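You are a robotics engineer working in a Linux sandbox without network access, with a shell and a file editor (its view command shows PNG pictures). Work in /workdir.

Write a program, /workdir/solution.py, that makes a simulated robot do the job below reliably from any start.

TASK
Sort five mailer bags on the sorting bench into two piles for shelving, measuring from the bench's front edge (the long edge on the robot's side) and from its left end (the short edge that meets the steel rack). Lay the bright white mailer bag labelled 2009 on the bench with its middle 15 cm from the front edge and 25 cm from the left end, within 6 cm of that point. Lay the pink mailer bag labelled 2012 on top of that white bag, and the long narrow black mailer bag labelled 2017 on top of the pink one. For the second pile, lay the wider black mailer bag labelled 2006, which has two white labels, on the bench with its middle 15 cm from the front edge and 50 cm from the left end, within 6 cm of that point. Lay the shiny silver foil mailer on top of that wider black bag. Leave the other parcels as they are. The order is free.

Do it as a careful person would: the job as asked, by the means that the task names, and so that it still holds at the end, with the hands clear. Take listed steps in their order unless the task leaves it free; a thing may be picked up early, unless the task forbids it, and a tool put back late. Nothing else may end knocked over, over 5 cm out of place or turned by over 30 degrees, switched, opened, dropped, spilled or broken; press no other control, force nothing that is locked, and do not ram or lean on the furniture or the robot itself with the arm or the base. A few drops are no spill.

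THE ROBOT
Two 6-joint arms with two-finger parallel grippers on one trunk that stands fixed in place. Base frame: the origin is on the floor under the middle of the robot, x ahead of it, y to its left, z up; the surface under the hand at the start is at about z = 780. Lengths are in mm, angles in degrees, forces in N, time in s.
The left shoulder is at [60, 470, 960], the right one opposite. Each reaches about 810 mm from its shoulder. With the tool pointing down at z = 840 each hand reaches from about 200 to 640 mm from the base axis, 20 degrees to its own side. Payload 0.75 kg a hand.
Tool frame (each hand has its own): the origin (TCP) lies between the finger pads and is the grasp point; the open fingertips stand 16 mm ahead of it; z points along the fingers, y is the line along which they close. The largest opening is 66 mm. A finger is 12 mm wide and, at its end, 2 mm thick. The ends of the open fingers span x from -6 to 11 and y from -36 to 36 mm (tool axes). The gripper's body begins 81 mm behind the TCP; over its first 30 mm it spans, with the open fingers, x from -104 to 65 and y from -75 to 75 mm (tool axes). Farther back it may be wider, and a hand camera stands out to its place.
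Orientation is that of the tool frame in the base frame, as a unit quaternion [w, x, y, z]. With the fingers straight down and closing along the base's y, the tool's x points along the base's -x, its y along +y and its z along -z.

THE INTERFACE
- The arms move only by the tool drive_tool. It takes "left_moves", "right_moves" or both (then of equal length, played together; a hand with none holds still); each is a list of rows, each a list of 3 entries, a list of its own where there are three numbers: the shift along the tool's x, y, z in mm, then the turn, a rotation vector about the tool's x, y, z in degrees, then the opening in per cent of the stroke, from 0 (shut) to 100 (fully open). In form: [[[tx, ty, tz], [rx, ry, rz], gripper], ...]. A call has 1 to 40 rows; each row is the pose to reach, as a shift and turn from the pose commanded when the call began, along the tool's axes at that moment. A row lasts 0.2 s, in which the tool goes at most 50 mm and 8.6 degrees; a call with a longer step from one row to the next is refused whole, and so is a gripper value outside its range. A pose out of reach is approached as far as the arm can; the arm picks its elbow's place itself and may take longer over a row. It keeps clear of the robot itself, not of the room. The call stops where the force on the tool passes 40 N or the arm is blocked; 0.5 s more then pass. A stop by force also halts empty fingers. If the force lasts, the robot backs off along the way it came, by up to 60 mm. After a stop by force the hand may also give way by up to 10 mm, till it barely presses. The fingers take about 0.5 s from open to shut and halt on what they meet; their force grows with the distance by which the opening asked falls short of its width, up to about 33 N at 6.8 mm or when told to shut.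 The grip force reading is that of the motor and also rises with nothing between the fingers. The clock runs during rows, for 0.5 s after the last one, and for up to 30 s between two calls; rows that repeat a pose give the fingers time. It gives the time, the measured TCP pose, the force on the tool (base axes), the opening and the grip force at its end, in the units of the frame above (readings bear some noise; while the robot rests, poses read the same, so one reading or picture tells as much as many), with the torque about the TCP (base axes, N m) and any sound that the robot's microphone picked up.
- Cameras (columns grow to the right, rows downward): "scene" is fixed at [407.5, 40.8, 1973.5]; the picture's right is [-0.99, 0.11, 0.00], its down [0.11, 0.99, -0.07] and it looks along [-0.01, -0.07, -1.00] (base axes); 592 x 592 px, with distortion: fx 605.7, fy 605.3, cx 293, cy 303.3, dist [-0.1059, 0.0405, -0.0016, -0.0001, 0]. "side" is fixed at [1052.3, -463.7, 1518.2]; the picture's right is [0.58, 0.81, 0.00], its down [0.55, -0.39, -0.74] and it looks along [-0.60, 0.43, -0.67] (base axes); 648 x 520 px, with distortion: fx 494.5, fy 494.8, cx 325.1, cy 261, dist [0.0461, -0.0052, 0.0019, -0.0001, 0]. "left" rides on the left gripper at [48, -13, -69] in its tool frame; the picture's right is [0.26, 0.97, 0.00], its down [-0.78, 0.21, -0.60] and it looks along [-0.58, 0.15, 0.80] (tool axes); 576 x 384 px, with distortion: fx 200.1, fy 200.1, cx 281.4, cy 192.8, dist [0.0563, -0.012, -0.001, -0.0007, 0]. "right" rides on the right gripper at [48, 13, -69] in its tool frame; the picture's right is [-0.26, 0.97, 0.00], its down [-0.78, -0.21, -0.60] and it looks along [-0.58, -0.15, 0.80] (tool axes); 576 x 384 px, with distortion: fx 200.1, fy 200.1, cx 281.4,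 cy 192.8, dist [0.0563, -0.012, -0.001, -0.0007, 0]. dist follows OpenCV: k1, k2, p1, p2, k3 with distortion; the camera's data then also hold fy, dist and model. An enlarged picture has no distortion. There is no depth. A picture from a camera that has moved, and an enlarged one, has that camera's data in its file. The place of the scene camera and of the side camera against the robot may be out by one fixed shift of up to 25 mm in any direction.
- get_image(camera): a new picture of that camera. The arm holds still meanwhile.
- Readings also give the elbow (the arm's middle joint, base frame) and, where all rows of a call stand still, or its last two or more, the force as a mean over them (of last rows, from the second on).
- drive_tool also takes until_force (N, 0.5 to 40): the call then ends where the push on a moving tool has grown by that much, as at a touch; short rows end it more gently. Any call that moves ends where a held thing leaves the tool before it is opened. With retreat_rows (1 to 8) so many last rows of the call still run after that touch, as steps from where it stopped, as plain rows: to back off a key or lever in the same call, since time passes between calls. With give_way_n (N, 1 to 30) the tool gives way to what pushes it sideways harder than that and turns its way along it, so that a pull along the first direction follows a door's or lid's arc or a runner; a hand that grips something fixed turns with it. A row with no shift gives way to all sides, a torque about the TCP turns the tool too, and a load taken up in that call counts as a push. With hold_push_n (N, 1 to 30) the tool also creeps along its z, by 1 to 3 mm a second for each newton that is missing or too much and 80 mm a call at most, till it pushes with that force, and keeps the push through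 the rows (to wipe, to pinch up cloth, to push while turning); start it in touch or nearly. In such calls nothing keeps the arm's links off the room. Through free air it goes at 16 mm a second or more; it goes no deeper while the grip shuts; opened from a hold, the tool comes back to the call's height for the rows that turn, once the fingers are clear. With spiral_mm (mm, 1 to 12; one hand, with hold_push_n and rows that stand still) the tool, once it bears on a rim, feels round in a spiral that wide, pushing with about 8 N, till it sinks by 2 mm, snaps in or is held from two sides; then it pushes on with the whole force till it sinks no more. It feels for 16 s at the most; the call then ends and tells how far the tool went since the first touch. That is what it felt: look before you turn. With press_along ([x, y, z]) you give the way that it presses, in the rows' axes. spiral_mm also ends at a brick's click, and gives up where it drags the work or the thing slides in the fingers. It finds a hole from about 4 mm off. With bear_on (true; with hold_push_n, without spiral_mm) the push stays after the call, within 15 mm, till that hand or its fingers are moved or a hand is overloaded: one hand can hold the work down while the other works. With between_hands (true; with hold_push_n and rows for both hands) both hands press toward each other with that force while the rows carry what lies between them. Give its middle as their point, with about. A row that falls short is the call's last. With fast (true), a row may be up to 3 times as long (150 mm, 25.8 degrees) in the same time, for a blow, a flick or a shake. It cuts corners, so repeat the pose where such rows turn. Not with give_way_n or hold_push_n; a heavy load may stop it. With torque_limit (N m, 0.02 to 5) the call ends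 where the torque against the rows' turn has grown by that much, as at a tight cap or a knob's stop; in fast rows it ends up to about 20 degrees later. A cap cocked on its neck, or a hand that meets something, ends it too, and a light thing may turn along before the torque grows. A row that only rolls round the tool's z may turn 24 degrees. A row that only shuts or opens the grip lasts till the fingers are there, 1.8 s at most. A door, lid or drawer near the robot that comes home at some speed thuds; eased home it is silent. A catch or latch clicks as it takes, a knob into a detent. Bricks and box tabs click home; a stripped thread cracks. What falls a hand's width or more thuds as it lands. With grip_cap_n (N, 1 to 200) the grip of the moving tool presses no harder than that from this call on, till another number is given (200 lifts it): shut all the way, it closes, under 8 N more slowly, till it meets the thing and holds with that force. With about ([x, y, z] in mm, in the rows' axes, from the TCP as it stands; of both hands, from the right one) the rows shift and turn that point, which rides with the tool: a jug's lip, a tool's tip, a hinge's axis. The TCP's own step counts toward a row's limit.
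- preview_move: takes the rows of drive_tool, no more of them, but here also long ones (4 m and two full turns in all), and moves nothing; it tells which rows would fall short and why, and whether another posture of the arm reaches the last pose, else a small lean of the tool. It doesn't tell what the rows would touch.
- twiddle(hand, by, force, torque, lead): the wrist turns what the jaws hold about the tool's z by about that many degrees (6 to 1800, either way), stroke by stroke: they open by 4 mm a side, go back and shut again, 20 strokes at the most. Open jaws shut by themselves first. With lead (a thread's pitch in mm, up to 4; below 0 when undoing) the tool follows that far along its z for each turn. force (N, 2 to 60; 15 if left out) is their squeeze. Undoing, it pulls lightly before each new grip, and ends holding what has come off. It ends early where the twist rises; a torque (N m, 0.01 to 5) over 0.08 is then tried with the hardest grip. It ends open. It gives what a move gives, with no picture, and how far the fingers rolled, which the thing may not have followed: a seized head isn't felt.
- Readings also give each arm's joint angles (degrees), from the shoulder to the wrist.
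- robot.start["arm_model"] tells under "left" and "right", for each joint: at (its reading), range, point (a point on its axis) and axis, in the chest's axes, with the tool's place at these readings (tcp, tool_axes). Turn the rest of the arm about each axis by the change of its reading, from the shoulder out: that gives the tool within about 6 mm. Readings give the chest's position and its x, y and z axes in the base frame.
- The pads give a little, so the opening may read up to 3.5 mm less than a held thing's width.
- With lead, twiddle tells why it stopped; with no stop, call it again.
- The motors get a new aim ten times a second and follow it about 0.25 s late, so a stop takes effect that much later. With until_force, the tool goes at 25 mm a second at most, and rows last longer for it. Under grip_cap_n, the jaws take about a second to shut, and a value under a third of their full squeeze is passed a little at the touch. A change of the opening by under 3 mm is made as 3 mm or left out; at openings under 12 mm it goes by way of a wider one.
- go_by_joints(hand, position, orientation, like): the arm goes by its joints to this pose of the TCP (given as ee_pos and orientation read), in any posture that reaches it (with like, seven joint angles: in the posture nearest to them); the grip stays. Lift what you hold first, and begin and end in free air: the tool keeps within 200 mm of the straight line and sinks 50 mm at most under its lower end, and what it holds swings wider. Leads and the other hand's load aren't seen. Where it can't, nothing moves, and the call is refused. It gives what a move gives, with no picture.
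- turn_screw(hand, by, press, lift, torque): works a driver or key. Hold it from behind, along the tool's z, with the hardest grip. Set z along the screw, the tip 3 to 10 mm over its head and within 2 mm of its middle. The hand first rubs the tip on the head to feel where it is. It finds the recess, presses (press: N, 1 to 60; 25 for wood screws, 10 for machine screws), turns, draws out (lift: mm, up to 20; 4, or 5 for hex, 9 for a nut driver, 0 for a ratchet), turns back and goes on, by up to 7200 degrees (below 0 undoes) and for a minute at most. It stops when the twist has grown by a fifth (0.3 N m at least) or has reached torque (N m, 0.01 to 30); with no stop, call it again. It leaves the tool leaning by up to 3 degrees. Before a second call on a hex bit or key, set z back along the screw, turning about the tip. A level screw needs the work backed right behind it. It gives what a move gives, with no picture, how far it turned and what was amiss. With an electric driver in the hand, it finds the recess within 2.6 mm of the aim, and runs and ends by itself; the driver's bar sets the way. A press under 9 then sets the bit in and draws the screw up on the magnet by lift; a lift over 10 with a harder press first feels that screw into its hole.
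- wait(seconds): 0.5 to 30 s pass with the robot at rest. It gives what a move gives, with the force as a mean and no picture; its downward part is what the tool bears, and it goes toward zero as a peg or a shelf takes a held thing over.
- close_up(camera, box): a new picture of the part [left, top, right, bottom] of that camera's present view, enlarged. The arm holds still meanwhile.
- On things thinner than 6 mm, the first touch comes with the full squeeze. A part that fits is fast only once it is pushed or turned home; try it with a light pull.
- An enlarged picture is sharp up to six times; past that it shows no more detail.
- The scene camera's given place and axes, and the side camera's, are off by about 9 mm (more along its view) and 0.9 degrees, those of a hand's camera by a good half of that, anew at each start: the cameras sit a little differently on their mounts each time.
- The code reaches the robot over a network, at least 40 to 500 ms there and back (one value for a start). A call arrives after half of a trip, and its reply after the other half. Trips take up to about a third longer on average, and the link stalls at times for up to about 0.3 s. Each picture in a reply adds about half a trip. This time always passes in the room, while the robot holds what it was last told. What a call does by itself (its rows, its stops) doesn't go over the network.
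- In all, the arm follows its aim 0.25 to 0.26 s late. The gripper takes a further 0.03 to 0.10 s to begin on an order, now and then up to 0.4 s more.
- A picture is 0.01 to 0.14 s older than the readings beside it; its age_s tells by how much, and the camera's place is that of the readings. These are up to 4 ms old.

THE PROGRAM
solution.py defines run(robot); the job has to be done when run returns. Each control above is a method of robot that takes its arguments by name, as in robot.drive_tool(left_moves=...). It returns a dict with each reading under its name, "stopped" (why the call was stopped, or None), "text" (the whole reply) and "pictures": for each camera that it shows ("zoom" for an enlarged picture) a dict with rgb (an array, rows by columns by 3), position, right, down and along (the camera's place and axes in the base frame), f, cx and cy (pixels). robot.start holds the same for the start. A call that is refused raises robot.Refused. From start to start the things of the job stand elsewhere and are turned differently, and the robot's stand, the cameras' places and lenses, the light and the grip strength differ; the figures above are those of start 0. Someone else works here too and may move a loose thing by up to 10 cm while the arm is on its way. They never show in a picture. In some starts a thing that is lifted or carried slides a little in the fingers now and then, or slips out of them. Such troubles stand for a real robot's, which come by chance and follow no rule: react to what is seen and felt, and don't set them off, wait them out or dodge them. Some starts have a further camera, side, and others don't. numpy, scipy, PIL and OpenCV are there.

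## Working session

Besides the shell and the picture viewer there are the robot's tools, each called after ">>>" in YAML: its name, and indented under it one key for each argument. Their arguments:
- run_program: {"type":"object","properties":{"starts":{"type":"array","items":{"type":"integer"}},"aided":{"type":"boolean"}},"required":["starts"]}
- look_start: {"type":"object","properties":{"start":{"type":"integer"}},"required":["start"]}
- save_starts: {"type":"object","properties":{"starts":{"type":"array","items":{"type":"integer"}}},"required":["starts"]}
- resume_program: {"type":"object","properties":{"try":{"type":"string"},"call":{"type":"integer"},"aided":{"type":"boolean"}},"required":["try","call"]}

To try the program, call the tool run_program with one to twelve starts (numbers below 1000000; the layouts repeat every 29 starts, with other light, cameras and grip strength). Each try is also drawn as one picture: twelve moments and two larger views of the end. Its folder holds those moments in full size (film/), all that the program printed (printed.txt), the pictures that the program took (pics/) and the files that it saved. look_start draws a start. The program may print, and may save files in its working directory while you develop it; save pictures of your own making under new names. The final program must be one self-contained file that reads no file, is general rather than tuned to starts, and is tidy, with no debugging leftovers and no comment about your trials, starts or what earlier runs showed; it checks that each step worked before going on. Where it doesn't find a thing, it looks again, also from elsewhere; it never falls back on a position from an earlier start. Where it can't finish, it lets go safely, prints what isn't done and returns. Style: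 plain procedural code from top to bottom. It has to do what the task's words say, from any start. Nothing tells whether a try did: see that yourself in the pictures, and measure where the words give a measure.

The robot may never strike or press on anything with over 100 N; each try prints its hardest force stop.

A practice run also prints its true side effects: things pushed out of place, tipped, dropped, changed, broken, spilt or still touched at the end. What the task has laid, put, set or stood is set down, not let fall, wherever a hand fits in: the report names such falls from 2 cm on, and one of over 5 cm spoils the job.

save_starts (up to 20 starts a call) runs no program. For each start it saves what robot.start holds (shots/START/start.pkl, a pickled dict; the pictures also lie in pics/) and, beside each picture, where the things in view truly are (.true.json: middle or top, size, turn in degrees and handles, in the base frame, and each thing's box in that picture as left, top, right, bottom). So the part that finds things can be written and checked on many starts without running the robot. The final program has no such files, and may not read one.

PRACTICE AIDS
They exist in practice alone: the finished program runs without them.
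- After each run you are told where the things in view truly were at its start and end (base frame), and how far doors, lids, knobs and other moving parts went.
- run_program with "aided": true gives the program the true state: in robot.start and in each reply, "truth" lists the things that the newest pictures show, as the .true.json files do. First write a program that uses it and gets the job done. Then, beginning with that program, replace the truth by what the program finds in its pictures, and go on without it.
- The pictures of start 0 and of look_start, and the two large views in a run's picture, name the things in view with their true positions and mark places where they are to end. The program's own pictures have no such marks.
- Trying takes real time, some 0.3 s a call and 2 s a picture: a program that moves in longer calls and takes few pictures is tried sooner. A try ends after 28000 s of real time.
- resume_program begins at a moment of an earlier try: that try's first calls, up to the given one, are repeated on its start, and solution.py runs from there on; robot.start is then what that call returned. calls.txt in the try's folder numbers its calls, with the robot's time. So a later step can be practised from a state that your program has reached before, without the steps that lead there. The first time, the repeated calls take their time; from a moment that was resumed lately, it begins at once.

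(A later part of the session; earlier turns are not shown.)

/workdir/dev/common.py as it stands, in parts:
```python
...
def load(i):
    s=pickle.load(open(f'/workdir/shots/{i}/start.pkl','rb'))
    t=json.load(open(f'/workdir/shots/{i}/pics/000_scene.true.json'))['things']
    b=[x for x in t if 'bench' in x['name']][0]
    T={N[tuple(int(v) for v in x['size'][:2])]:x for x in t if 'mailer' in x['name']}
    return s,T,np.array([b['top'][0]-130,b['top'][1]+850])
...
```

```bash
cd /workdir && cat dev/wrap.py dev/mk2.sh dev/common.py dev/tv.py dev/tp.py dev/lg.py dev/mv.py; cat dev/x2.py
```

```text
# ======== dev wrapper ========
import json as _json, time as _time
_NAMES={(174,230):'white',(160,187):'pink',(235,117):'long',(176,217):'wide',(200,120):'foil'}
_D=dict(pos={},tt={},moves=[],job=None)
def _log(**k):
    open('log.jsonl','a').write(_json.dumps(k,default=lambda o:np.round(np.asarray(o,float),2).tolist())+'\n')
def _track(r):
    if 'truth' not in r: return
    from scipy.optimize import linear_sum_assignment as lsa
    ts=[t for t in r['truth'] if 'mailer' in t['name']]
    for t in r['truth']:
        if 'bench' in t['name'] and 'top' in t: _D['c0']=np.array([t['top'][0]-130,t['top'][1]+850])
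    rest=[]; got=set()
    for t in ts:
        n=_NAMES.get(tuple(int(v) for v in t['size'][:2])) if 'size' in t else None
        if n: _D['pos'][n]=np.array(t['centre'],float); _D['tt'][n]=t; got.add(n)
        elif 'size' not in t: rest.append(t)
    names=[n for n in BAGS if n not in got and n in _D['pos']]
    if rest and names:
        C=np.array([[np.linalg.norm(np.array(t['centre'])-_D['pos'][n])*0.01*(0.1 if n==_D.get('cur') else 1)+(1000 if ('foil' in t['name'])!=(n=='foil') else 0) for t in rest] for n in names])
        if len(rest)==len(names):
            for n,t in zip(names,rest): _D['pos'][n]=np.array(t['centre'],float); _D['tt'][n]=t
        else:
            for i,j in zip(*lsa(C)):
                if C[i,j]<900: _D['pos'][names[i]]=np.array(rest[j]['centre'],float); _D['tt'][names[i]]=rest[j]
class _Spy:
    def __init__(s,r): s.r=r; s.start=r.start; s.Refused=r.Refused; s.n=0
    def __getattr__(s,k):
        f=getattr(s.r,k)
        def g(**kw):
            s.n+=1
            o=f(**kw); _track(o); _D['t']=o.get('time',_D.get('t'))
            if k=='drive_tool':
                h='left' if 'left_moves' in kw else 'right'; rows=kw[h+'_moves']
                _log(ev='drive',n=s.n,t=o['time'],h=h,rows=len(rows),g=rows[-1][2],p=o[h+'_ee_pos'],F=o[h+'_contact_force'],op=o[h+'_opening'],j=o[h+'_joint angles'],stop=o['stopped'],
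                     bag=_D['tt'].get(_D.get('cur')))
            return o
        return g
_survey=survey
def survey(job,camera,*a,**k):
    _D['job']=job; d=_survey(job,camera,*a,**k)
    _log(ev='survey',n=job['robot'].n,t=_D.get('t'),args=[x if isinstance(x,(list,str)) else None for x in a],doubt=d,bags=job['bags'],order=job['order'],corner=job['corner'],angle=job['angle'],shift=job['shift'],true=_D['pos'],c0=_D.get('c0'),
         aim={h:[job['reading'][h+'_ee_pos'],job['reading'][h+'_orientation'],job['reading'][h+'_elbow']] for h in SHOULDER})
    return d
_plan_move=plan_move
def plan_move(*a,**k):
    p=_plan_move(*a,**k); _log(ev='plan',hand=a[1],name=a[2],goal=a[3],angle=a[4],level=a[5],plan=p); return p
_move_bag=move_bag
def move_bag(job,hand,name,*a,**k):
    _D['cur']=name; ok=_move_bag(job,hand,name,*a,**k); _D['moves'].append(name+hand[0].upper()+('' if ok else '!')); _log(ev='moved',name=name,ok=bool(ok)); return ok
_fo=fingertip_offset
def fingertip_offset(job,hand,spot):
    o=_fo(job,hand,spot); _log(ev='cal',hand=hand,spot=spot,offset=o); return o
_run=run
def run(robot):
    _track(robot.start); t0=_time.time()
    _run(_Spy(robot))
    o=' '.join(_D['moves'])+f" | real {_time.time()-t0:.0f}"
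    if 'c0' in _D and len(_D['pos'])==5:
        P=_D['pos']; c0=_D['c0']
        for n,b in BAGS.items():
            g=P[b['on']][:2] if b['on'] in BAGS else c0+[b['on'][0],-b['on'][1]]
            o+=f" {n[:2]} {np.linalg.norm(P[n][:2]-g):.0f}/z{P[n][2]-780:.0f}"
    print(o)
#!/bin/bash
cat /workdir/dev/main.py /workdir/dev/wrap.py "$@" > /workdir/solution.py
import pickle, numpy as np, cv2, json, sys
np.set_printoptions(precision=1,suppress=True,linewidth=200)
N={(174,230):'white',(160,187):'pink',(235,117):'long',(176,217):'wide',(200,120):'foil'}
def load(i):
    s=pickle.load(open(f'/workdir/shots/{i}/start.pkl','rb'))
    t=json.load(open(f'/workdir/shots/{i}/pics/000_scene.true.json'))['things']
    b=[x for x in t if 'bench' in x['name']][0]
    T={N[tuple(int(v) for v in x['size'][:2])]:x for x in t if 'mailer' in x['name']}
    return s,T,np.array([b['top'][0]-130,b['top'][1]+850])
def loadpic(f):
    c=json.load(open(f[:-4]+'.json')); c={k:(np.array(v) if isinstance(v,list) else v) for k,v in c.items()}
    c['rgb']=cv2.imread(f)[:,:,::-1].copy(); return c
def proj(c,P):
    d=np.array(P,float)-c['position']; x=d@c['right']/(d@c['along']); y=d@c['down']/(d@c['along'])
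    if 'dist' in c:
        k1,k2,p1,p2,k3=c['dist'];r2=x*x+y*y;k=1+k1*r2+k2*r2*r2+k3*r2**3
        x,y=x*k+2*p1*x*y+p2*(r2+2*x*x),y*k+p1*(r2+2*y*y)+2*p2*x*y
    return np.stack([c['f']*x+c['cx'],c.get('fy',c['f'])*y+c['cy']],-1)
def ortho(c,z,x0,x1,y0,y1,res=2):
    X,Y=np.meshgrid(np.arange(x1,x0,-res),np.arange(y1,y0,-res),indexing='ij')
    u=proj(c,np.stack([X,Y,np.full_like(X,z)],-1)).astype(np.float32)
    return cv2.remap(c['rgb'],u[...,0],u[...,1],cv2.INTER_LINEAR)
import sys,time; sys.path.insert(0,'/workdir/dev')
from common import load,np
import main as M
DIM={'white':83,'pink':103,'long':0,'wide':87,'foil':0}
for i in range(int(sys.argv[1]),int(sys.argv[2])):
    s,T,c0=load(i); c=s['pictures'][sys.argv[3] if len(sys.argv)>3 else 'scene']; t0=time.time()
    job=dict(reading=s,bags={},order=list(M.BAGS))
    job['corner'],job['angle'],q=M.find_bench(c); t1=time.time()
    d=M.survey(job,c)
    sh=np.median([b['at']-T[n]['centre'][:2] for n,b in job['bags'].items()],0)
    o=f"{i:2d} q{q:.2f} c{(job['corner']-c0-sh).round()} "
    for n in M.BAGS:
        if n in job['bags']:
            b=job['bags'][n]; e=b['at']-T[n]['centre'][:2]-sh
            o+=f"{n[:2]} {e[0]:3.0f},{e[1]:3.0f} {M.fold(b['angle']-T[n]['yaw']-DIM[n]):3.0f} {b['score']:.2f}/{b['shown']:.1f}|"
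        else: o+=f'{n} MISSING |'
    print(o,f'{time.time()-t1:.1f}')
import sys,time; sys.path.insert(0,'/workdir/dev')
from common import load,np
import main as M
DIM={'white':83,'pink':103,'long':0,'wide':87,'foil':0}
for i in map(int,sys.argv[1:]):
    s,T,c0=load(i)
    job=dict(reading=s,bags={n:dict(at=np.array(T[n]['centre'][:2]),angle=M.fold(T[n]['yaw']+DIM[n]),level=0.) for n in M.BAGS},order=list(M.BAGS),corner=c0,angle=0.,set_down={},tries=dict.fromkeys(M.BAGS,0),clutter=(M.GRID[...,1]<-400)&(M.GRID[...,0]>480)|(M.GRID[...,0]>750))
    o=f'{i} '; t0=time.time()
    for k in range(10):
        pending=[n for n in M.BAGS if not M.in_place(job,n)]
        if not pending: break
        hand,name,goal,angle,level=M.next_move(job,pending[0]); p=M.plan_move(job,hand,name,goal,angle,level)
        if p is None: o+=f'{name} NOPLAN'; break
        b=job['bags'][name]
        o+=f"{name[:2]}{hand[0].upper()} l{p['lean']} y{p['yaw']-M.heading(hand,b['at']):.0f} s{p['spin']:.0f} o{np.linalg.norm(p['pinch']-b['at']):.0f}"+(f" {goal.round()}" if name=='long' and level==0 else '')+' | '
        job['bags'][name]=dict(at=goal,angle=b['angle']+p['spin'],level=level); job['set_down'][name]=True
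        job['order']=[x for x in job['order'] if x!=name]+[name]
    print(o,f'{time.time()-t0:.1f}')
import sys,json,numpy as np
d=sys.argv[1]; a=int(sys.argv[2]) if len(sys.argv)>2 else 0; b=int(sys.argv[3]) if len(sys.argv)>3 else 999
mode=sys.argv[4] if len(sys.argv)>4 else 'sp'
R=lambda v:','.join(f'{x:.0f}' for x in v)
n=0
for l in open(d+'/log.jsonl'):
    e=json.loads(l); n=e.get('n',n)
    if not a<=n<=b: continue
    if e['ev']=='cal': print('cal',e['hand'],e['spot'],e['offset'])
    if e['ev']=='survey' and 's' in mode:
        o=f"{n} t{e['t']:.0f} "
        for k,v in e['bags'].items():
            if e['args'] and e['args'][0] and k not in e['args'][0]: continue
            t=e['true'].get(k)
            o+=f"{k[:2]}{'?' if k in e['doubt'] else ''} {R(v['at'])} a{v['angle']:.0f} l{v['level']:.0f} "+(f"e{R(np.array(v['at'])-t[:2])} z{t[2]-780:.0f} " if t else '')+f"{v.get('score',0):.2f}/{v.get('shown',0):.1f}|"
        print(o)
    if e['ev']=='plan' and 'p' in mode:
        p=e['plan']; print('  PLAN',e['hand'],e['name'],R(e['goal']),f"lv{e['level']:.0f}",p and f"pinch {R(p['pinch'])} yaw {p['yaw']:.0f} lean {p['lean']} spin {p['spin']:.0f}")
    if e['ev']=='drive' and ('d' in mode or e['stop']):
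        t=e.get('bag'); print(f"     {n} t{e['t']} {e['h'][0]} rows{e['rows']} g{e['g']:.0f} p{R(e['p'])} F{R(e['F'])} op{e['op']} j{R(e['j'][4:])}",(f"bag {R(t['centre'])}" if t else ''),(e['stop'] or '')[:70])
import sys,json,glob,re,numpy as np
R=lambda v:','.join(f'{x:.0f}' for x in v)
fold=lambda a:(a+90)%180-90
only=sys.argv[2].split(',') if len(sys.argv)>2 and sys.argv[2] else None
mx=int(sys.argv[3]) if len(sys.argv)>3 else 99
for d in sorted(glob.glob(sys.argv[1])):
    E=[json.loads(l) for l in open(d+'/log.jsonl')]; k=0; print(d)
    for i,e in enumerate(E):
        if e['ev']=='survey' and not (e['args'] and e['args'][0]): S=e
        if e['ev']=='plan' and e['plan']:
            k+=1
            if k>mx or (only and e['name'] not in only): continue
            j=next((m for m in range(i,len(E)) if E[m]['ev']=='moved'),len(E)); D=[x for x in E[i:j] if x['ev']=='drive']; p=e['plan']
            nx=next((x for x in E[j:] if x['ev']=='survey'),None)
            b=S['bags'][e['name']]; t0=np.array(S['true'].get(e['name'],[0,0,0]))
            o=f"  {e['name']:5s}{e['hand'][0].upper()} lv{b['level']:.0f}>{e['level']:.0f} ln{p['lean']:2d} rel{fold(p['yaw']-b['angle']):4.0f} sp{p['spin']:4.0f} "
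            c=[m for m,x in enumerate(D) if x['g']==0]
            if c:
                P=D[c[0]-1]; C=D[c[-1]]
                o+=f"press z{P['p'][2]-780:3.0f} F{P['F'][2]:3.0f}{'!' if P['stop'] else ' '} "+(f"off {R(np.array(P['p'][:2])-P['bag']['centre'][:2]):8s} mv{np.linalg.norm(np.array(P['bag']['centre'][:2])-t0[:2]):3.0f} " if P['bag'] else '')+f"| dt{C['t']-P['t']:.1f} op{C['op']:4.1f} z{C['p'][2]-780:3.0f} F{C['F'][2]:3.0f} "
                if C['stop']: o+=f"STOP {re.search(r'row (\d+)',C['stop']).group(1)}/{C['rows']} {'slip' if 'held' in C['stop'] else 'force'} "
                if C['bag']: o+=f"bag {R(np.array(C['bag']['centre'])-C['p'])} "
            else: o+='no pinch '
            if nx and e['name'] in nx['true']: t=nx['true'][e['name']]; o+=f"| end {R(np.array(t[:2])-e['goal'])} z{t[2]-780:.0f}"
            print(o)


def run(robot):
    import random
    rnd=random.Random(int(abs(robot.start['pictures']['scene']['position'][0])*100))
    _track(robot.start); robot=_Spy(robot)
    job=dict(robot=robot,reading=robot.start,aim={})
    for h in SHOULDER: job['aim'][h]=(*measured(job,h),100)
    for h in SHOULDER: park(job,h)
    robot.get_image(camera='scene')
    YAW={'white':83,'pink':103,'long':0,'wide':87,'foil':0}
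    def pose(n):
        t=_D['tt'][n]
        if 'corners' in t:
            c=np.array(t['corners'],float); e1=(c[1]-c[0]+c[2]-c[3])/2; e2=(c[2]-c[1]+c[3]-c[0])/2
            if np.linalg.norm(e1)<np.linalg.norm(e2): e1,e2=e2,e1
            return np.array(t['centre'][:2]),np.degrees(np.arctan2(e1[1],e1[0]))
        return np.array(t['centre'][:2]),t['yaw']+YAW[n]
    ph=rnd.randrange(4); c0=_D['c0']; nsl=0; nn=0
    for name,h,home,reps in [('wide','right',c0+[150,-680],9),('long','right',c0+[170,-440],9),('white','left',c0+[150,-180],9)]:
        _D['cur']=name
        for rep in range(reps):
            at,ang=pose(name); hd=heading(h,at)
            V=dict(rel=0,close='slow',deep=[2,-8,-15,-22][(rep+ph)%4])
            yaw=hd+fold(ang+V['rel']-hd); lean=0
            if not comfortable(h,np.append(at,790),tool_axes(yaw,0)) or (name=='white' and at[0]>c0[0]+280):
                yaw=hd if name!='white' else hd/3; V['rel']=abs(fold(yaw-ang)); V['first']=1
                if name=='white': at=np.array([at[0],min(at[1],c0[1]-100)])
                lean=next((l for l in range(0,46,3) if comfortable(h,np.append(at,790),tool_axes(yaw,l))),42)
            axes=tool_axes(yaw,lean); tip=-16*axes[2,2]
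            sink=np.interp(reach(h,at),(330,560),(4,9))+V['deep']
            pressed=np.append(at,780+tip-sink); above=(within_reach(h,np.append(at,780+tip+90),axes),axes,100)
            gate=(np.array([min(at[0],c0[0]+170),at[1],985.]),axes,100)
            if rep==0: go(job,h,gate)
            go(job,h,above)
            if np.linalg.norm(pose(name)[0]-at)>45: continue
            st=drive(job,h,glide(job['aim'][h],(pressed,axes,100),20.)); z0=measured(job,h)[0][2]-780-tip; F0=job['reading'][h+'_contact_force'][2]; t0=job['reading']['time']
            if st:
                _log(ev='x',name=name,V=V,force=1); go(job,h,above); continue
            if V['close']=='slow': poses=[(pressed+0.3*(r%2)*UP,axes,0) for r in range(3)]
            else: poses=[(pressed+axes[:,0]*[1,1,0]*d,axes,0) for d in(2.5,0,2.5,0,2.5)]
            up=lambda xy:(within_reach(h,np.append(xy,780+tip+100+sag(h,xy)),axes),axes,0)
            low=(np.append(home,780+tip+6),axes,0)
            poses+=glide(poses[-1],up(at))+glide(up(at),up(home+[0,60]))+glide(up(home+[0,60]),up(home+[0,-40]))+glide(up(home+[0,-40]),up(home))+glide(up(home),low,30.)
            st=drive(job,h,poses); nn+=1; nsl+=bool(st)
            p=measured(job,h)[0]; b1=pose(name)[0]
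            rec=dict(ev='x',name=name,V=V,z0=z0,F0=F0,dt=job['reading']['time']-t0,rows=len(poses),stop=st,op=job['reading'][h+'_opening'],gf=job['reading'][h+'_grip_force'],lag=p-low[0],hd=heading(h,home),rep=rep)
            position,axes,_=job['aim'][h]; o=rnd.choice([25,50])
            poses=[(position+0.3*(r%2)*UP,axes,o) for r in range(3)]
            drive(job,h,poses+glide(poses[-1],(np.append(position[:2],880),axes,o),25.))
            _log(**rec,o=o,drag=pose(name)[0]-b1,yaw=yaw,hang=b1-p[:2],rose=measured(job,h)[0][:2]-p[:2])
            if st:
                x,y,z,w=Rotation.from_matrix(axes).as_quat(); P=job['aim'][h][0]
                try: job['reading']=robot.go_by_joints(hand=h,position=P.tolist(),orientation=[w,x,y,z],like=list(job['reading'][h+'_joint angles']))
                except robot.Refused: pass
        P,A,_=job['aim'][h]; go(job,h,(np.array([min(P[0],c0[0]+170),P[1],985.]),A,100)); park(job,h)
    print(nsl,'of',nn)
```

```bash
cd /workdir && ls runs/010_start1 runs/010_start1/pics | head -70; cat runs/010_start1/calls.txt | head -60; nproc; python3 dev/lg.py runs/010_start1 0 60 sp
```

```text
runs/010_start1:
calls.txt
film
film.png
log.jsonl
pics
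printed.txt
solution.py

runs/010_start1/pics:
000_left.json
000_left.png
000_right.json
000_right.png
000_scene.json
000_scene.png
000_side.json
000_side.png
006_scene.json
006_scene.png
010_zoom.json
010_zoom.png
012_zoom.json
012_zoom.png
019_zoom.json
019_zoom.png
021_zoom.json
021_zoom.png
025_scene.json
025_scene.png
028_scene.json
028_scene.png
036_scene.json
036_scene.png
039_scene.json
039_scene.png
047_scene.json
047_scene.png
050_scene.json
050_scene.png
058_scene.json
058_scene.png
060_scene.json
060_scene.png
068_scene.json
068_scene.png
070_scene.json
070_scene.png
078_scene.json
078_scene.png
080_scene.json
080_scene.png
087_scene.json
087_scene.png
089_scene.json
089_scene.png
096_scene.json
096_scene.png
098_scene.json
098_scene.png
105_scene.json
105_scene.png
107_scene.json
107_scene.png
114_scene.json
114_scene.png
116_scene.json
116_scene.png
123_scene.json
123_scene.png
1 2.1 s drive_tool
2 2.9 s go_by_joints
3 5.2 s drive_tool
4 6.0 s go_by_joints
5 6.2 s get_image
6 14.3 s drive_tool
7 15.5 s drive_tool
8 15.6 s close_up
9 17.4 s drive_tool
10 17.5 s close_up
11 21.6 s drive_tool
12 22.5 s go_by_joints
13 27.5 s drive_tool
14 28.8 s drive_tool
15 28.9 s close_up
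16 30.6 s drive_tool
17 30.8 s close_up
18 34.9 s drive_tool
19 35.8 s go_by_joints
20 35.9 s get_image
21 41.2 s drive_tool
22 41.4 s get_image
23 45.2 s drive_tool
24 50.9 s drive_tool
25 53.4 s drive_tool
26 57.6 s drive_tool
27 58.5 s go_by_joints
28 58.6 s get_image
29 65.1 s drive_tool
30 65.2 s get_image
31 68.9 s drive_tool
32 75.1 s drive_tool
33 78.1 s drive_tool
34 82.3 s drive_tool
35 83.2 s go_by_joints
36 83.3 s get_image
37 88.8 s drive_tool
38 89.0 s get_image
39 92.8 s drive_tool
40 100.2 s drive_tool
41 102.6 s drive_tool
42 106.9 s drive_tool
43 107.7 s go_by_joints
44 107.8 s get_image
45 112.4 s drive_tool
46 112.5 s get_image
47 116.4 s drive_tool
48 121.9 s drive_tool
49 124.3 s drive_tool
50 128.0 s drive_tool
51 128.8 s go_by_joints
52 128.9 s get_image
53 133.5 s drive_tool
54 133.6 s get_image
55 137.6 s drive_tool
56 146.3 s drive_tool
57 149.1 s drive_tool
58 153.9 s drive_tool
59 154.8 s go_by_joints
60 154.9 s get_image
2
5 t6 wh 609,191 a-6 l0 e-13,13 z27 0.74/1.0|pi 633,-55 a6 l0 e-2,14 z20 0.73/1.0|lo 684,-226 a6 l0 e1,16 z25 0.79/1.0|wi 381,-400 a-94 l0 e2,1 z23 0.65/1.0|fo 603,-385 a-2 l0 e2,5 z19 0.79/1.0|
cal left [408.0, 68.0] [0.15, -11.15]
cal right [429.0, -70.0] [2.13, -0.74]
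20 t36 wh 612,185 a-6 l0 e-10,7 z27 0.74/1.0|pi 633,-61 a6 l0 e-2,8 z20 0.73/1.0|lo 684,-232 a6 l0 e1,10 z25 0.79/1.0|wi 381,-406 a-94 l0 e2,-5 z23 0.64/1.0|fo 606,-391 a-2 l0 e5,-1 z19 0.78/1.0|
  PLAN left white 379,50 lv0 pinch 612,185 yaw -27 lean 12 spin 8
22 t41 wh 612,185 a-6 l0 e-10,7 z27 0.61/0.8|
28 t58 wh 378,59 a-6 l0 e-10,-2 z16 0.67/1.0|pi 633,-61 a6 l0 e-2,8 z20 0.73/1.0|lo 684,-232 a6 l0 e1,10 z25 0.79/1.0|wi 381,-406 a-94 l0 e2,-5 z23 0.65/1.0|fo 606,-391 a-2 l0 e5,-1 z19 0.78/1.0|
  PLAN right pink 378,59 lv42 pinch 623,-68 yaw 36 lean 33 spin -12
30 t65 pi 633,-61 a6 l0 e-2,8 z20 0.68/0.9|
36 t83 wh 378,59 a-6 l0 e-9,-2 z15 0.07/0.2|pi 372,50 a-2 l42 e-5,4 z54 0.67/1.0|lo 684,-232 a6 l0 e1,10 z25 0.79/1.0|wi 381,-406 a-94 l0 e2,-5 z23 0.65/1.0|fo 606,-391 a-2 l0 e5,-1 z19 0.79/1.0|
  PLAN right long 372,50 lv75 pinch 684,-232 yaw 21 lean 27 spin -8
38 t89 lo 687,-229 a2 l0 e4,13 z25 0.76/1.0|
44 t108 wh 378,56 a-6 l0 e-9,-6 z15 -0.00/0.1|pi 372,47 a-2 l42 e-4,1 z49 0.10/0.2|lo 353,27 a2 l75 e-11,2 z76 0.70/1.0|wi 381,-406 a-94 l0 e2,-5 z23 0.65/1.0|fo 606,-391 a-2 l0 e5,-1 z19 0.78/1.0|
  PLAN right wide 385,-200 lv0 pinch 381,-406 yaw 11 lean 0 spin 6
46 t112 wi 384,-403 a-94 l0 e5,-2 z23 0.55/0.9|
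52 t129 wh 378,56 a-6 l0 e-9,-6 z15 -0.01/0.1|pi 372,47 a-2 l42 e-4,1 z49 0.10/0.2|lo 353,27 a2 l75 e-11,2 z76 0.70/1.0|wi 375,-211 a62 l0 e-1,-3 z15 0.63/1.0|fo 606,-391 a-2 l0 e5,-1 z19 0.77/1.0|
  PLAN right foil 375,-211 lv34 pinch 606,-391 yaw 8 lean 0 spin 64
54 t134 fo 603,-391 a-2 l0 e2,-1 z19 0.78/1.0|
60 t155 wh 375,56 a-6 l0 e-12,-6 z15 0.02/0.1|pi 372,47 a-2 l42 e-4,1 z49 0.03/0.1|lo 348,24 a2 l75 e-16,-1 z76 0.15/0.2|wi 384,19 a10 l113 e8,228 z15 0.35/1.0|fo 369,-232 a70 l0 e1,-11 z45 0.78/1.0|
  PLAN right foil 369,-412 lv0 pinch 369,-232 yaw 38 lean 0 spin 0
```

View /workdir/start0/pics/000_scene.png

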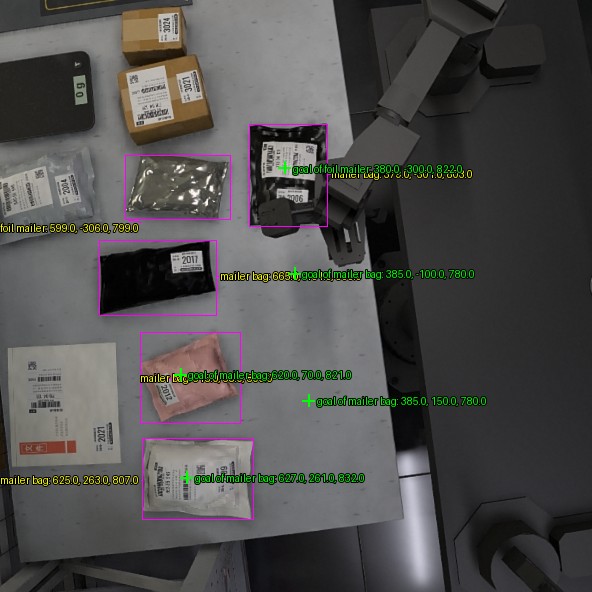

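```bash
cd /workdir && cat > dev/sheet2.py <<'E'
import sys,cv2,numpy as np
fs=sys.argv[1:]
ims=[cv2.imread(f) for f in fs]
ims=[cv2.resize(i,(592,592)) for i in ims]
while len(ims)%3: ims.append(np.zeros_like(ims[0]))
cv2.imwrite('/workdir/dev/sheet.png',np.vstack([np.hstack(ims[i:i+3]) for i in range(0,len(ims),3)]))
E
python3 dev/sheet2.py runs/010_start1/pics/068_scene.png $(for s in 0 3 5 19 28; do ls runs/010_start$s/pics/*_scene.png | tail -1; done)
```

```text
(no output)
```

View /workdir/dev/sheet.png

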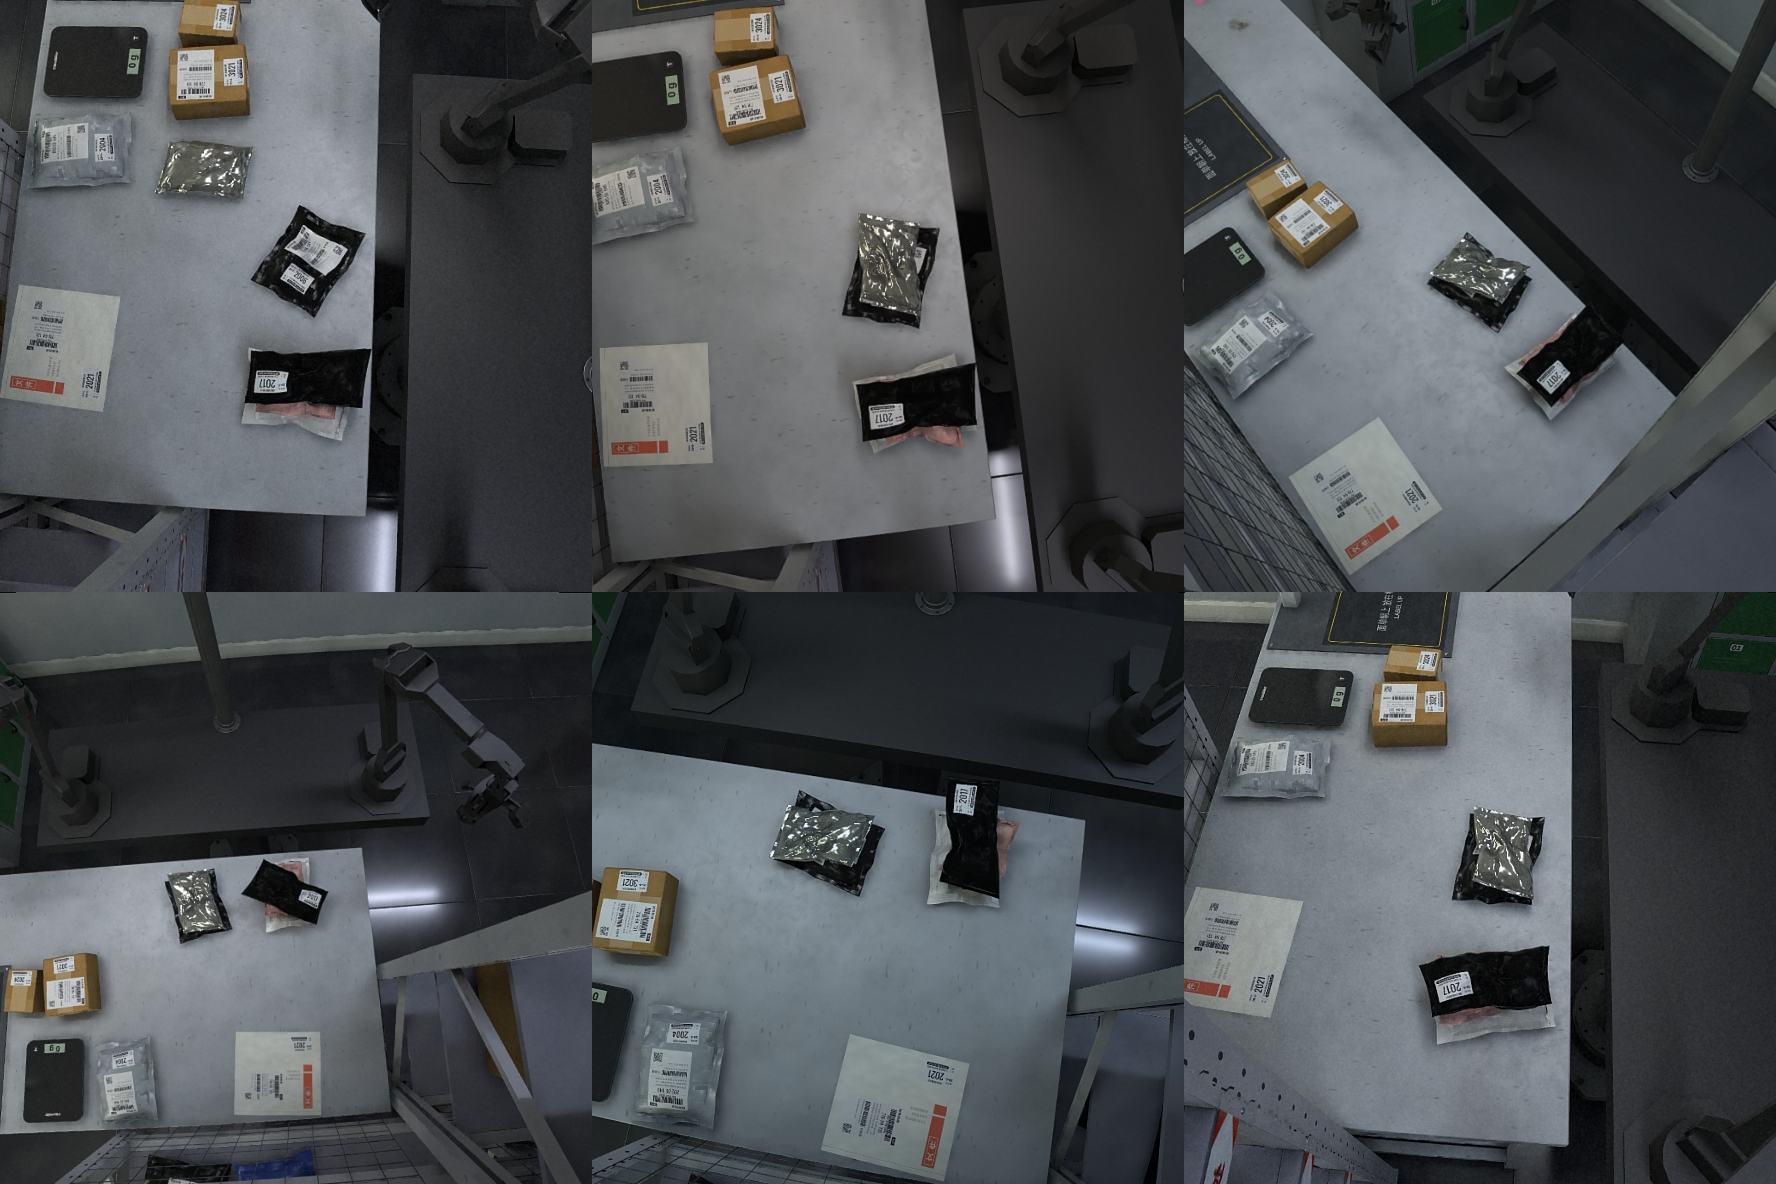

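```bash
cd /workdir && cat runs/01*/log.jsonl runs/009*/log.jsonl 2>/dev/null | python3 -c "
import sys,json,re,collections
c=collections.Counter()
for l in sys.stdin:
    e=json.loads(l)
    if e.get('stop'): c[re.sub(r'[-\d.]+','#',str(e['stop']))]+=1
for k,v in c.most_common(): print(v,k)
"; python3 dev/mv.py 'runs/010_*' '' 14 | cut -c1-170 | head -80; python3 - <<'E'
import pickle
s=pickle.load(open('/workdir/shots/0/start.pkl','rb')); print(s.keys()); print({k:(v if k!='rgb' else v.shape) for k,v in s['pictures']['left'].items()})
for i in (0,29,1,30,3,32):
    s=pickle.load(open(f'/workdir/shots/{i}/start.pkl','rb')); print(i,s['pictures']['scene']['position'],list(s['pictures']))
E
```

```text
194 stopped in row # (right hand): the held thing left the tool; the commanded pose is now the measured one
38 stopped in row # (left hand): the held thing left the tool; the commanded pose is now the measured one
33 stopped in row # (left hand): the force on the tool passed its limit at # N (the readings are from after the stop); the commanded pose is now the measured one
16 stopped in row # (right hand): the force on the tool passed its limit at # N (the readings are from after the stop); the commanded pose is now the measured one
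4 stopped in row # (left hand): the force on the tool passed its limit at # N (the readings
runs/010_start0
  whiteL lv0>0 ln 9 rel -10 sp  10 press z 26 F 18  off 6,2      mv  5 | dt6.0 op 6.2 z 28 F 13 bag -8,1,-8 | end -21,5 z18
  pink L lv0>42 ln30 rel -39 sp  -6 press z 22 F 17  off -0,9     mv  4 | dt6.0 op 6.2 z 64 F  8 bag -2,-2,-6 | end -15,14 z57
  long R lv0>0 ln33 rel  27 sp   0 press z 21 F 16  off 5,-5     mv  3 | dt5.6 op 6.2 z 23 F 11 bag -12,4,-4 | end -17,-102 z17
  long L lv0>75 ln27 rel -70 sp -12 press z 24 F 17  off 3,-7     mv  4 | dt5.8 op 0.0 z133 F -1 STOP 19/21 slip bag 28,-212,-116 | end 25,-211 z17
  long L lv0>75 ln15 rel   9 sp  60 press z 21 F 16  off 12,-4    mv  1 | dt6.7 op 1.1 z 99 F 10 bag -6,-6,-17 | end -10,-16 z75
  wide R lv0>0 ln 0 rel -59 sp   4 press z 20 F 24  off 9,-2     mv  4 | dt5.2 op 2.4 z 27 F 12 bag -3,4,-8 | end -12,-1 z16
  foil R lv0>34 ln 0 rel  30 sp  88 press z 20 F 17  off 10,-4    mv  4 | dt7.2 op 1.4 z 56 F  9 bag -2,-6,-10 | end -6,-12 z46
runs/010_start1
  whiteL lv0>0 ln12 rel -21 sp   8 press z 29 F 20  off -7,4     mv  3 | dt5.7 op 6.5 z 28 F 14 bag 14,4,-11 | end 9,11 z16
  pink R lv0>42 ln33 rel  30 sp -12 press z 24 F 18  off -12,1    mv  6 | dt6.2 op 2.5 z 66 F 10 bag 16,-6,-13 | end -1,-13 z54
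  long R lv0>75 ln27 rel  15 sp  -8 press z 25 F 17  off 5,10     mv  6 | dt7.4 op 0.7 z 97 F 10 bag 1,-12,-13 | end -8,-25 z76
  wide R lv0>0 ln 0 rel -75 sp   6 press z 22 F 25  off 6,-4     mv  3 | dt5.5 op 2.2 z 26 F 14 bag -2,-5,-8 | end -9,-8 z15
  foil R lv0>34 ln 0 rel  10 sp  64 press z 20 F 18  off 4,-1     mv  4 | dt8.7 op 0.4 z 58 F 10 bag -1,-0,-12 | end -7,-10 z45
  foil R lv0>0 ln 0 rel -32 sp   0 press z 25 F 31  off 4,-8     mv  4 | dt5.1 op 8.6 z 23 F 10 bag -2,11,2 | end -3,7 z15
  wide R lv113>0 ln 9 rel  65 sp   8 press z 93 F  5  off -10,249  mv  0 | dt5.1 op 0.0 z180 F -0 STOP 11/21 slip bag 11,-135,-167 | end -10,-7 z13
  long L lv38>75 ln 6 rel -54 sp   0 press z 46 F 12  off -9,22    mv 14 | dt5.8 op 1.4 z 98 F  7 bag 2,-21,-26 | end -31,-55 z39
  long L lv67>75 ln 0 rel -54 sp   4 press z 63 F  9  off -3,10    mv  3 | dt4.9 op 4.0 z 92 F  8 bag 5,-8,-17 | end -4,-24 z62
  wide R lv0>0 ln 0 rel -22 sp  30 press z 20 F 21  off -1,-3    mv  0 | dt5.5 op 0.0 z 22 F  8 bag 18,0,-8 | end 13,-3 z13
  wide R lv0>0 ln 0 rel -67 sp -14 press z 21 F 23  off -3,0     mv  2 | dt4.2 op 0.0 z 39 F -1 STOP 9/13 slip bag -6,7,-25 | end -17,12 z14
  wide R lv0>0 ln 0 rel -56 sp  -6 press z 20 F 20  off -1,-0    mv  2 | dt4.5 op 2.5 z 23 F 12 bag -4,-3,-6 | end -10,-5 z15
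  foil R lv0>34 ln 0 rel -51 sp  40 press z 19 F 26  off 6,-6     mv  1 | dt5.6 op 6.5 z 57 F  7 bag -8,-4,-9 | end -7,-6 z45
  foil R lv0>0 ln 0 rel -66 sp   0 press z 24 F 26  off 4,-2     mv  0 | dt5.3 op 9.7 z 27 F 22 bag -5,3,4 | end -13,7 z36
runs/010_start19
  whiteL lv0>0 ln 0 rel  11 sp   6 press z 21 F 18  off 39,13    mv 54 | dt7.2 op 2.9 z 28 F 14 bag -35,-13,-10 | end -36,-53 z16
  whiteL lv0>0 ln 0 rel -64 sp -10 press z 26 F 24  off -2,-11   mv  4 | dt4.7 op 1.3 z 31 F 17 bag -8,14,-16 | end -17,18 z15
  pink L lv0>42 ln27 rel  57 sp -84 press z 20 F 18  off -0,-3    mv  2 | dt7.5 op 6.8 z 61 F  7 bag 7,-3,-4 | end 3,2 z52
  long R lv0>0 ln33 rel  33 sp   2 press z 29 F 19  off 1,-6     mv  4 | dt5.9 op 1.7 z 32 F 16 bag 7,-4,-14 | end -4,-9 z16
  long L lv0>75 ln 6 rel -62 sp   4 press z 22 F 20  off -2,-8    mv  3 | dt4.6 op 0.0 z142 F -5 STOP 10/18 slip bag 20,-3,-122 | end 25,-146 z20
  long L lv0>75 ln 3 rel  15 sp  80 press z 20 F 18  off -4,-6    mv  1 | dt4.7 op 0.0 z138 F  1 STOP 10/26 slip bag -2,-5,-119 | end 4,-134 z19
  long L lv0>75 ln 0 rel  10 sp  68 press z 20 F 18  off -4,-8    mv  2 | dt7.1 op 4.0 z 98 F  7 bag -13,-0,-10 | end -18,6 z82
  wide R lv0>0 ln 0 rel -55 sp   8 press z 21 F 26  off 4,-5     mv  3 | dt5.9 op 0.9 z 29 F 16 bag -6,-1,-12 | end -6,-12 z15
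  foil R lv0>34 ln 0 rel  20 sp  80 press z 20 F 21  off 1,-7     mv  4 | dt7.5 op 1.3 z 57 F  9 bag -2,-1,-12 | end -3,-7 z44
runs/010_start24
  whiteL lv0>0 ln 0 rel  15 sp  18 press z 23 F 21  off 1,-20    mv  4 | dt5.1 op 0.0 z 96 F -1 STOP 10/21 slip bag 20,46,-80 | end 199,173 z17
  whiteL lv0>0 ln 0 rel  11 sp   6 press z 20 F 22  off -2,-10   mv  2 | dt6.5 op 3.0 z 28 F 19 bag -4,6,-5 | end -9,7 z17
  pink L lv0>42 ln12 rel -49 sp  -8 press z 20 F 17  off -23,-50  mv 50 | dt6.5 op 1.4 z 65 F  8 bag 22,26,-7 | end 25,46 z54
  pink L lv0>0 ln 0 rel -27 sp   0 press z 27 F 31  off -2,-9    mv  2 | dt5.1 op 7.8 z 25 F 11 bag 3,4,3 | end -3,4 z17
  whiteL lv0>0 ln33 rel  49 sp-106 press z 23 F  2! off 352,-18  mv  0 | dt6.7 op 0.0 z 30 F  5 bag -58,140,-14 | end -9,195 z16
  whiteL lv0>0 ln 0 rel -56 sp -10 press z 22 F 25  off -3,-14   mv  3 | dt4.4 op 0.0 z 92 F  0 STOP 8/14 slip bag 3,11,-76 | end -5,17 z16
  whiteL lv0>0 ln 0 rel -32 sp  14 press z 20 F 23  off 1,-10    mv  1 | dt5.4 op 0.3 z 96 F -1 STOP 13/15 slip bag -21,13,-80 | end -21,14 z16
  whiteL lv0>0 ln 0 rel -34 sp  14 press z 20 F 22  off -3,-14   mv  1 | dt5.2 op 5.7 z 26 F 16 bag -6,15,-10 | end -4,24 z17
  pink L lv0>42 ln 0 rel   2 sp  28 press z 18 F 18  off -4,-10   mv  2 | dt6.1 op 7.6 z 64 F  8 bag 6,6,-10 | end 3,9 z55
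  pink L lv0>0 ln 0 rel -44 sp   0 press z 27 F 31  off -5,-6    mv  5 | dt5.2 op 9.5 z 33 F 16 bag 3,6,12 | end -2,7 z46
  whiteL lv0>0 ln33 rel  49 sp   0 press z 23 F -0! off 184,-25  mv  0 | dt5.7 op 0.0 z 29 F  5 bag 227,122,-15 | end 167,150 z14
  whiteL lv0>0 ln33 rel  49 sp   0 press z 23 F  1! off 184,-23  mv  0 | dt5.7 op 0.0 z 28 F  6 bag 226,123,-14 | end 167,150 z14
  whiteL lv0>0 ln33 rel  49 sp   0 press z 23 F  2! off 185,-25  mv  0 | dt5.7 op 0.0 z 28 F  5 bag 225,118,-13 | end 167,147 z15
  whiteL lv0>0 ln36 rel  49 sp   0 press z 23 F  2! off 189,-26  mv  0 | dt5.7 op 0.0 z 30 F  6 bag 226,122,-15 | end 167,150 z15
runs/010_start28
  whiteL lv0>0 ln 0 rel  -5 sp  10 press z 26 F 20  off 1,-8     mv  4 | dt6.5 op 2.9 z 28 F 15 bag -2,11,-10 | end -8,16 z16
  pink L lv0>42 ln21 rel  53 sp -84 press z 23 F 16  off -3,-10   mv  6 | dt7.1 op 3.6 z 65 F  6 bag 6,-0,-5 | end 9,2 z55
  long R lv0>0 ln30 rel  34 sp   0 press z 22 F 17  off -2,1     mv  5 | dt5.3 op 1.4 z 31 F 16 bag 3,-4,-13 | end -2,-2 z17
  long L lv0>75 ln 3 rel -66 sp   0 press z 22 F 18  off 1,3      mv  3 | dt6.3 op 0.0 z 98 F  2 STOP 18/18 slip bag -3,-7,-14 | end -11,-16 z77
  long L lv75>75 ln 0 rel -59 sp  -4 press z 76 F 14  off 5,4      mv  3 | dt4.7 op 1.8 z 98 F  6 bag -8,-4,-22 | end -15,-8 z72
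  wide R lv0>0 ln 0 rel -54 sp  -4 press z 22 F 24  off 2,8      mv  4 | dt5.1 op 2.7 z 28 F 17 bag -6,-8,-9 | end -9,-17 z16
  foil R lv0>34 ln 9 rel  29 sp  92 press z 21 F 18  off -6,-3    mv  4 | dt7.7 op 5.8 z 56 F  6 bag -1,8,-7 | end -6,0 z48
runs/010_start3
  whiteL lv0>0 ln 6 rel   1 sp   8 press z 26 F 20  off 3,-4     mv  5 | dt6.4 op 2.4 z 31 F 17 bag -1,4,-9 | end -9,12 z17
  pink L lv0>42 ln33 rel -67 sp -24 press z 27 F 18  off -6,-7    mv  6 | dt9.6 op 3.8 z 65 F 10 bag 5,2,-11 | end 3,7 z55
  long R lv0>0 ln21 rel  30 sp   0 press z 25 F 17  off -4,-1    mv  6 | dt5.2 op 9.4 z 28 F 14 bag 8,-11,-8 | end -7,-6 z18
  long L lv0>75 ln 3 rel -65 sp  -8 press z 24 F 22  off -4,1     mv  4 | dt6.1 op 2.1 z 97 F  7 bag -7,-6,-7 | end -4,-2 z82
  wide R lv0>0 ln 0 rel -54 sp   6 press z 21 F 24  off -7,-1    mv  2 | dt5.5 op 0.0 z 34 F  2 STOP 15/15 slip bag 1,-8,-19 | end 5,-22 z15
  wide R lv0>0 ln 0 rel -24 sp  18 press z 22 F 23  off -6,2     mv  2 | dt5.2 op 1.8 z 28 F 15 bag 0,-1,-12 | end 1,-6 z15
  foil R lv0>34 ln 0 rel  27 sp -68 press z 20 F 18  off -6,-3    mv  2 | dt6.8 op 2.8 z 57 F  9 bag 2,-11,-12 | end 4,-8 z46
runs/010_start5
  whiteL lv0>0 ln 6 rel -18 sp   2 press z 25 F 20  off 8,6      mv  5 | dt6.4 op 8.7 z 25 F 13 bag -4,-3,-4 | end -14,2 z18
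  pink L lv0>42 ln30 rel  37 sp  76 press z 22 F 17  off -2,14    mv  4 | dt6.9 op 7.8 z 63 F  8 bag 11,-3,-7 | end -4,-7 z59
  long R lv0>0 ln27 rel  30 sp   0 press z 23 F 15  off 11,6     mv  6 | dt5.9 op 2.1 z 27 F 12 bag -16,-9,-8 | end -25,-14 z17
  long L lv0>75 ln 0 rel -68 sp -12 press z 22 F 20  off 5,9      mv  4 | dt5.4 op 0.0 z 95 F -3 STOP 8/18 slip bag 10,-22,-79 | end 21,-159 z16
  long L lv0>75 ln 0 rel -63 sp  -8 press z 22 F 19  off 6,8      mv  2 | dt5.7 op 0.5 z100 F 10 bag 6,-6,-17 | end 10,-5 z76
  wide R lv0>0 ln 0 rel  34 sp   6 press z 22 F 23  off 13,2     mv  4 | dt5.7 op 1.2 z 26 F 13 bag -4,-6,-8 | end -5,-12 z15
  foil R lv0>34 ln 0 rel  20 sp  16 press z 20 F 18  off 5,1      mv  5 | dt6.7 op 1.4 z 57 F  8 bag -4,7,-5 | end -7,-2 z50
runs/010_start8
  whiteL lv0>0 ln 0 rel   6 sp   2 press z 26 F 21  off 5,-1     mv  4 | dt5.4 op 2.9 z 31 F 20 bag -10,2,-9 | end -9,-4 z18
  pink L lv0>42 ln30 rel -63 sp -20 press z 19 F  2! off 8,77     mv 64 | dt4.7 op 0.0 z 72 F  6 bag 236,-148,-58 | end 225,-130 z14
  pink L lv0>0 ln33 rel -41 sp   0 press z 20 F 16  off -14,16   mv  4 | dt5.4 op 7.7 z 23 F  9 bag 15,-7,-6 | end -13,11 z15
  pink L lv0>42 ln 0 rel -26 sp  -4 press z 21 F 18  off 6,-1     mv  2 | dt5.6 op 7.4 z 66 F  8 bag -7,1,-11 | end -15,2 z54
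  long R lv0>0 ln27 rel  12 sp -18 press z 26 F 16  off 2,-3     mv  4 | dt5.8 op 3.5 z 30 F 13 bag 0,-4,-10 | end -5,-6 z17
  long L lv0>75 ln 3 rel -61 sp -16 press z 24 F 19  off -1,-1    mv  4 | dt5.4 op 0.0 z140 F  1 STOP 13/18 slip bag -7,-46,-109 | end -6,-98 z31
  long L lv6>75 ln 0 rel -36 sp   8 press z 22 F 18  off -4,6     mv  3 | dt5.2 op10.2 z 97 F  8 bag 6,-4,-12 | end -1,3 z82
dict_keys(['stopped', 'text', 'time', 'left_ee_pos', 'left_orientation', 'left_contact_force', 'left_torque', 'left_opening', 'left_grip_force', 'left_joint angles', 'left_elbow', 'right_ee_pos', 'right_orientation', 'right_contact_force', 'right_torque', 'right_opening', 'right_grip_force', 'right_joint angles', 'right_elbow', 'chest position', 'chest axes', 'pictures', 'arm_model'])
{'position': array([ 298. ,  690.5, 1149.1]), 'right': array([-0.2553,  0.9667, -0.0139]), 'down': array([0.7941, 0.2179, 0.5674]), 'along': array([ 0.5517,  0.1338, -0.8233]), 'f': 200.1, 'cx': 281.4, 'cy': 192.8, 'fy': 200.1, 'dist': array([ 0.0563, -0.012 , -0.001 , -0.0007,  0.    ]), 'model': 'radial', 'age_s': 0.045, 'rgb': (384, 576, 3)}
0 [ 407.5   40.8 1973.5] ['scene', 'right', 'left', 'side']
29 [ 854.7   44.5 2293.4] ['scene', 'right', 'left', 'side']
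1 [ 383.9   44.1 1963. ] ['scene', 'right', 'left', 'side']
30 [ 398.9  -66.9 1956.1] ['scene', 'right', 'left', 'side']
3 [ 874.4  422.9 2227.1] ['scene', 'right', 'left', 'side']
32 [ 457.9  463.6 1929. ] ['scene', 'right', 'left', 'side']
```

>>> save_starts:
  starts: [100,101,102,103,104,105,106,107,108,109,110,111,112,113,114,115,116,117,118,119]

```text
shots/100: start.pkl, pics/000_scene.true.json, pics/000_right.true.json, pics/000_left.true.json, pics/000_side.true.json
shots/101: start.pkl, pics/000_scene.true.json, pics/000_right.true.json, pics/000_left.true.json, pics/000_side.true.json
shots/102: start.pkl, pics/000_scene.true.json, pics/000_right.true.json, pics/000_left.true.json, pics/000_side.true.json
shots/103: start.pkl, pics/000_scene.true.json, pics/000_right.true.json, pics/000_left.true.json, pics/000_side.true.json
shots/104: start.pkl, pics/000_scene.true.json, pics/000_right.true.json, pics/000_left.true.json, pics/000_side.true.json
shots/105: start.pkl, pics/000_scene.true.json, pics/000_right.true.json, pics/000_left.true.json, pics/000_side.true.json
shots/106: start.pkl, pics/000_scene.true.json, pics/000_right.true.json, pics/000_left.true.json, pics/000_side.true.json
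shots/107: start.pkl, pics/000_scene.true.json, pics/000_right.true.json, pics/000_left.true.json, pics/000_side.true.json
shots/108: start.pkl, pics/000_scene.true.json, pics/000_right.true.json, pics/000_left.true.json, pics/000_side.true.json
shots/109: start.pkl, pics/000_scene.true.json, pics/000_right.true.json, pics/000_left.true.json, pics/000_side.true.json
shots/110: start.pkl, pics/000_scene.true.json, pics/000_right.true.json, pics/000_left.true.json, pics/000_side.true.json
shots/111: start.pkl, pics/000_scene.true.json, pics/000_right.true.json, pics/000_left.true.json, pics/000_side.true.json
shots/112: start.pkl, pics/000_scene.true.json, pics/000_right.true.json, pics/000_left.true.json, pics/000_side.true.json
shots/113: start.pkl, pics/000_scene.true.json, pics/000_right.true.json, pics/000_left.true.json, pics/000_side.true.json
shots/114: start.pkl, pics/000_scene.true.json, pics/000_right.true.json, pics/000_left.true.json, pics/000_side.true.json
shots/115: start.pkl, pics/000_scene.true.json, pics/000_right.true.json, pics/000_left.true.json, pics/000_side.true.json
shots/116: start.pkl, pics/000_scene.true.json, pics/000_right.true.json, pics/000_left.true.json, pics/000_side.true.json
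shots/117: start.pkl, pics/000_scene.true.json, pics/000_right.true.json, pics/000_left.true.json, pics/000_side.true.json
shots/118: start.pkl, pics/000_scene.true.json, pics/000_right.true.json, pics/000_left.true.json, pics/000_side.true.json
shots/119: start.pkl, pics/000_scene.true.json, pics/000_right.true.json, pics/000_left.true.json, pics/000_side.true.json
```

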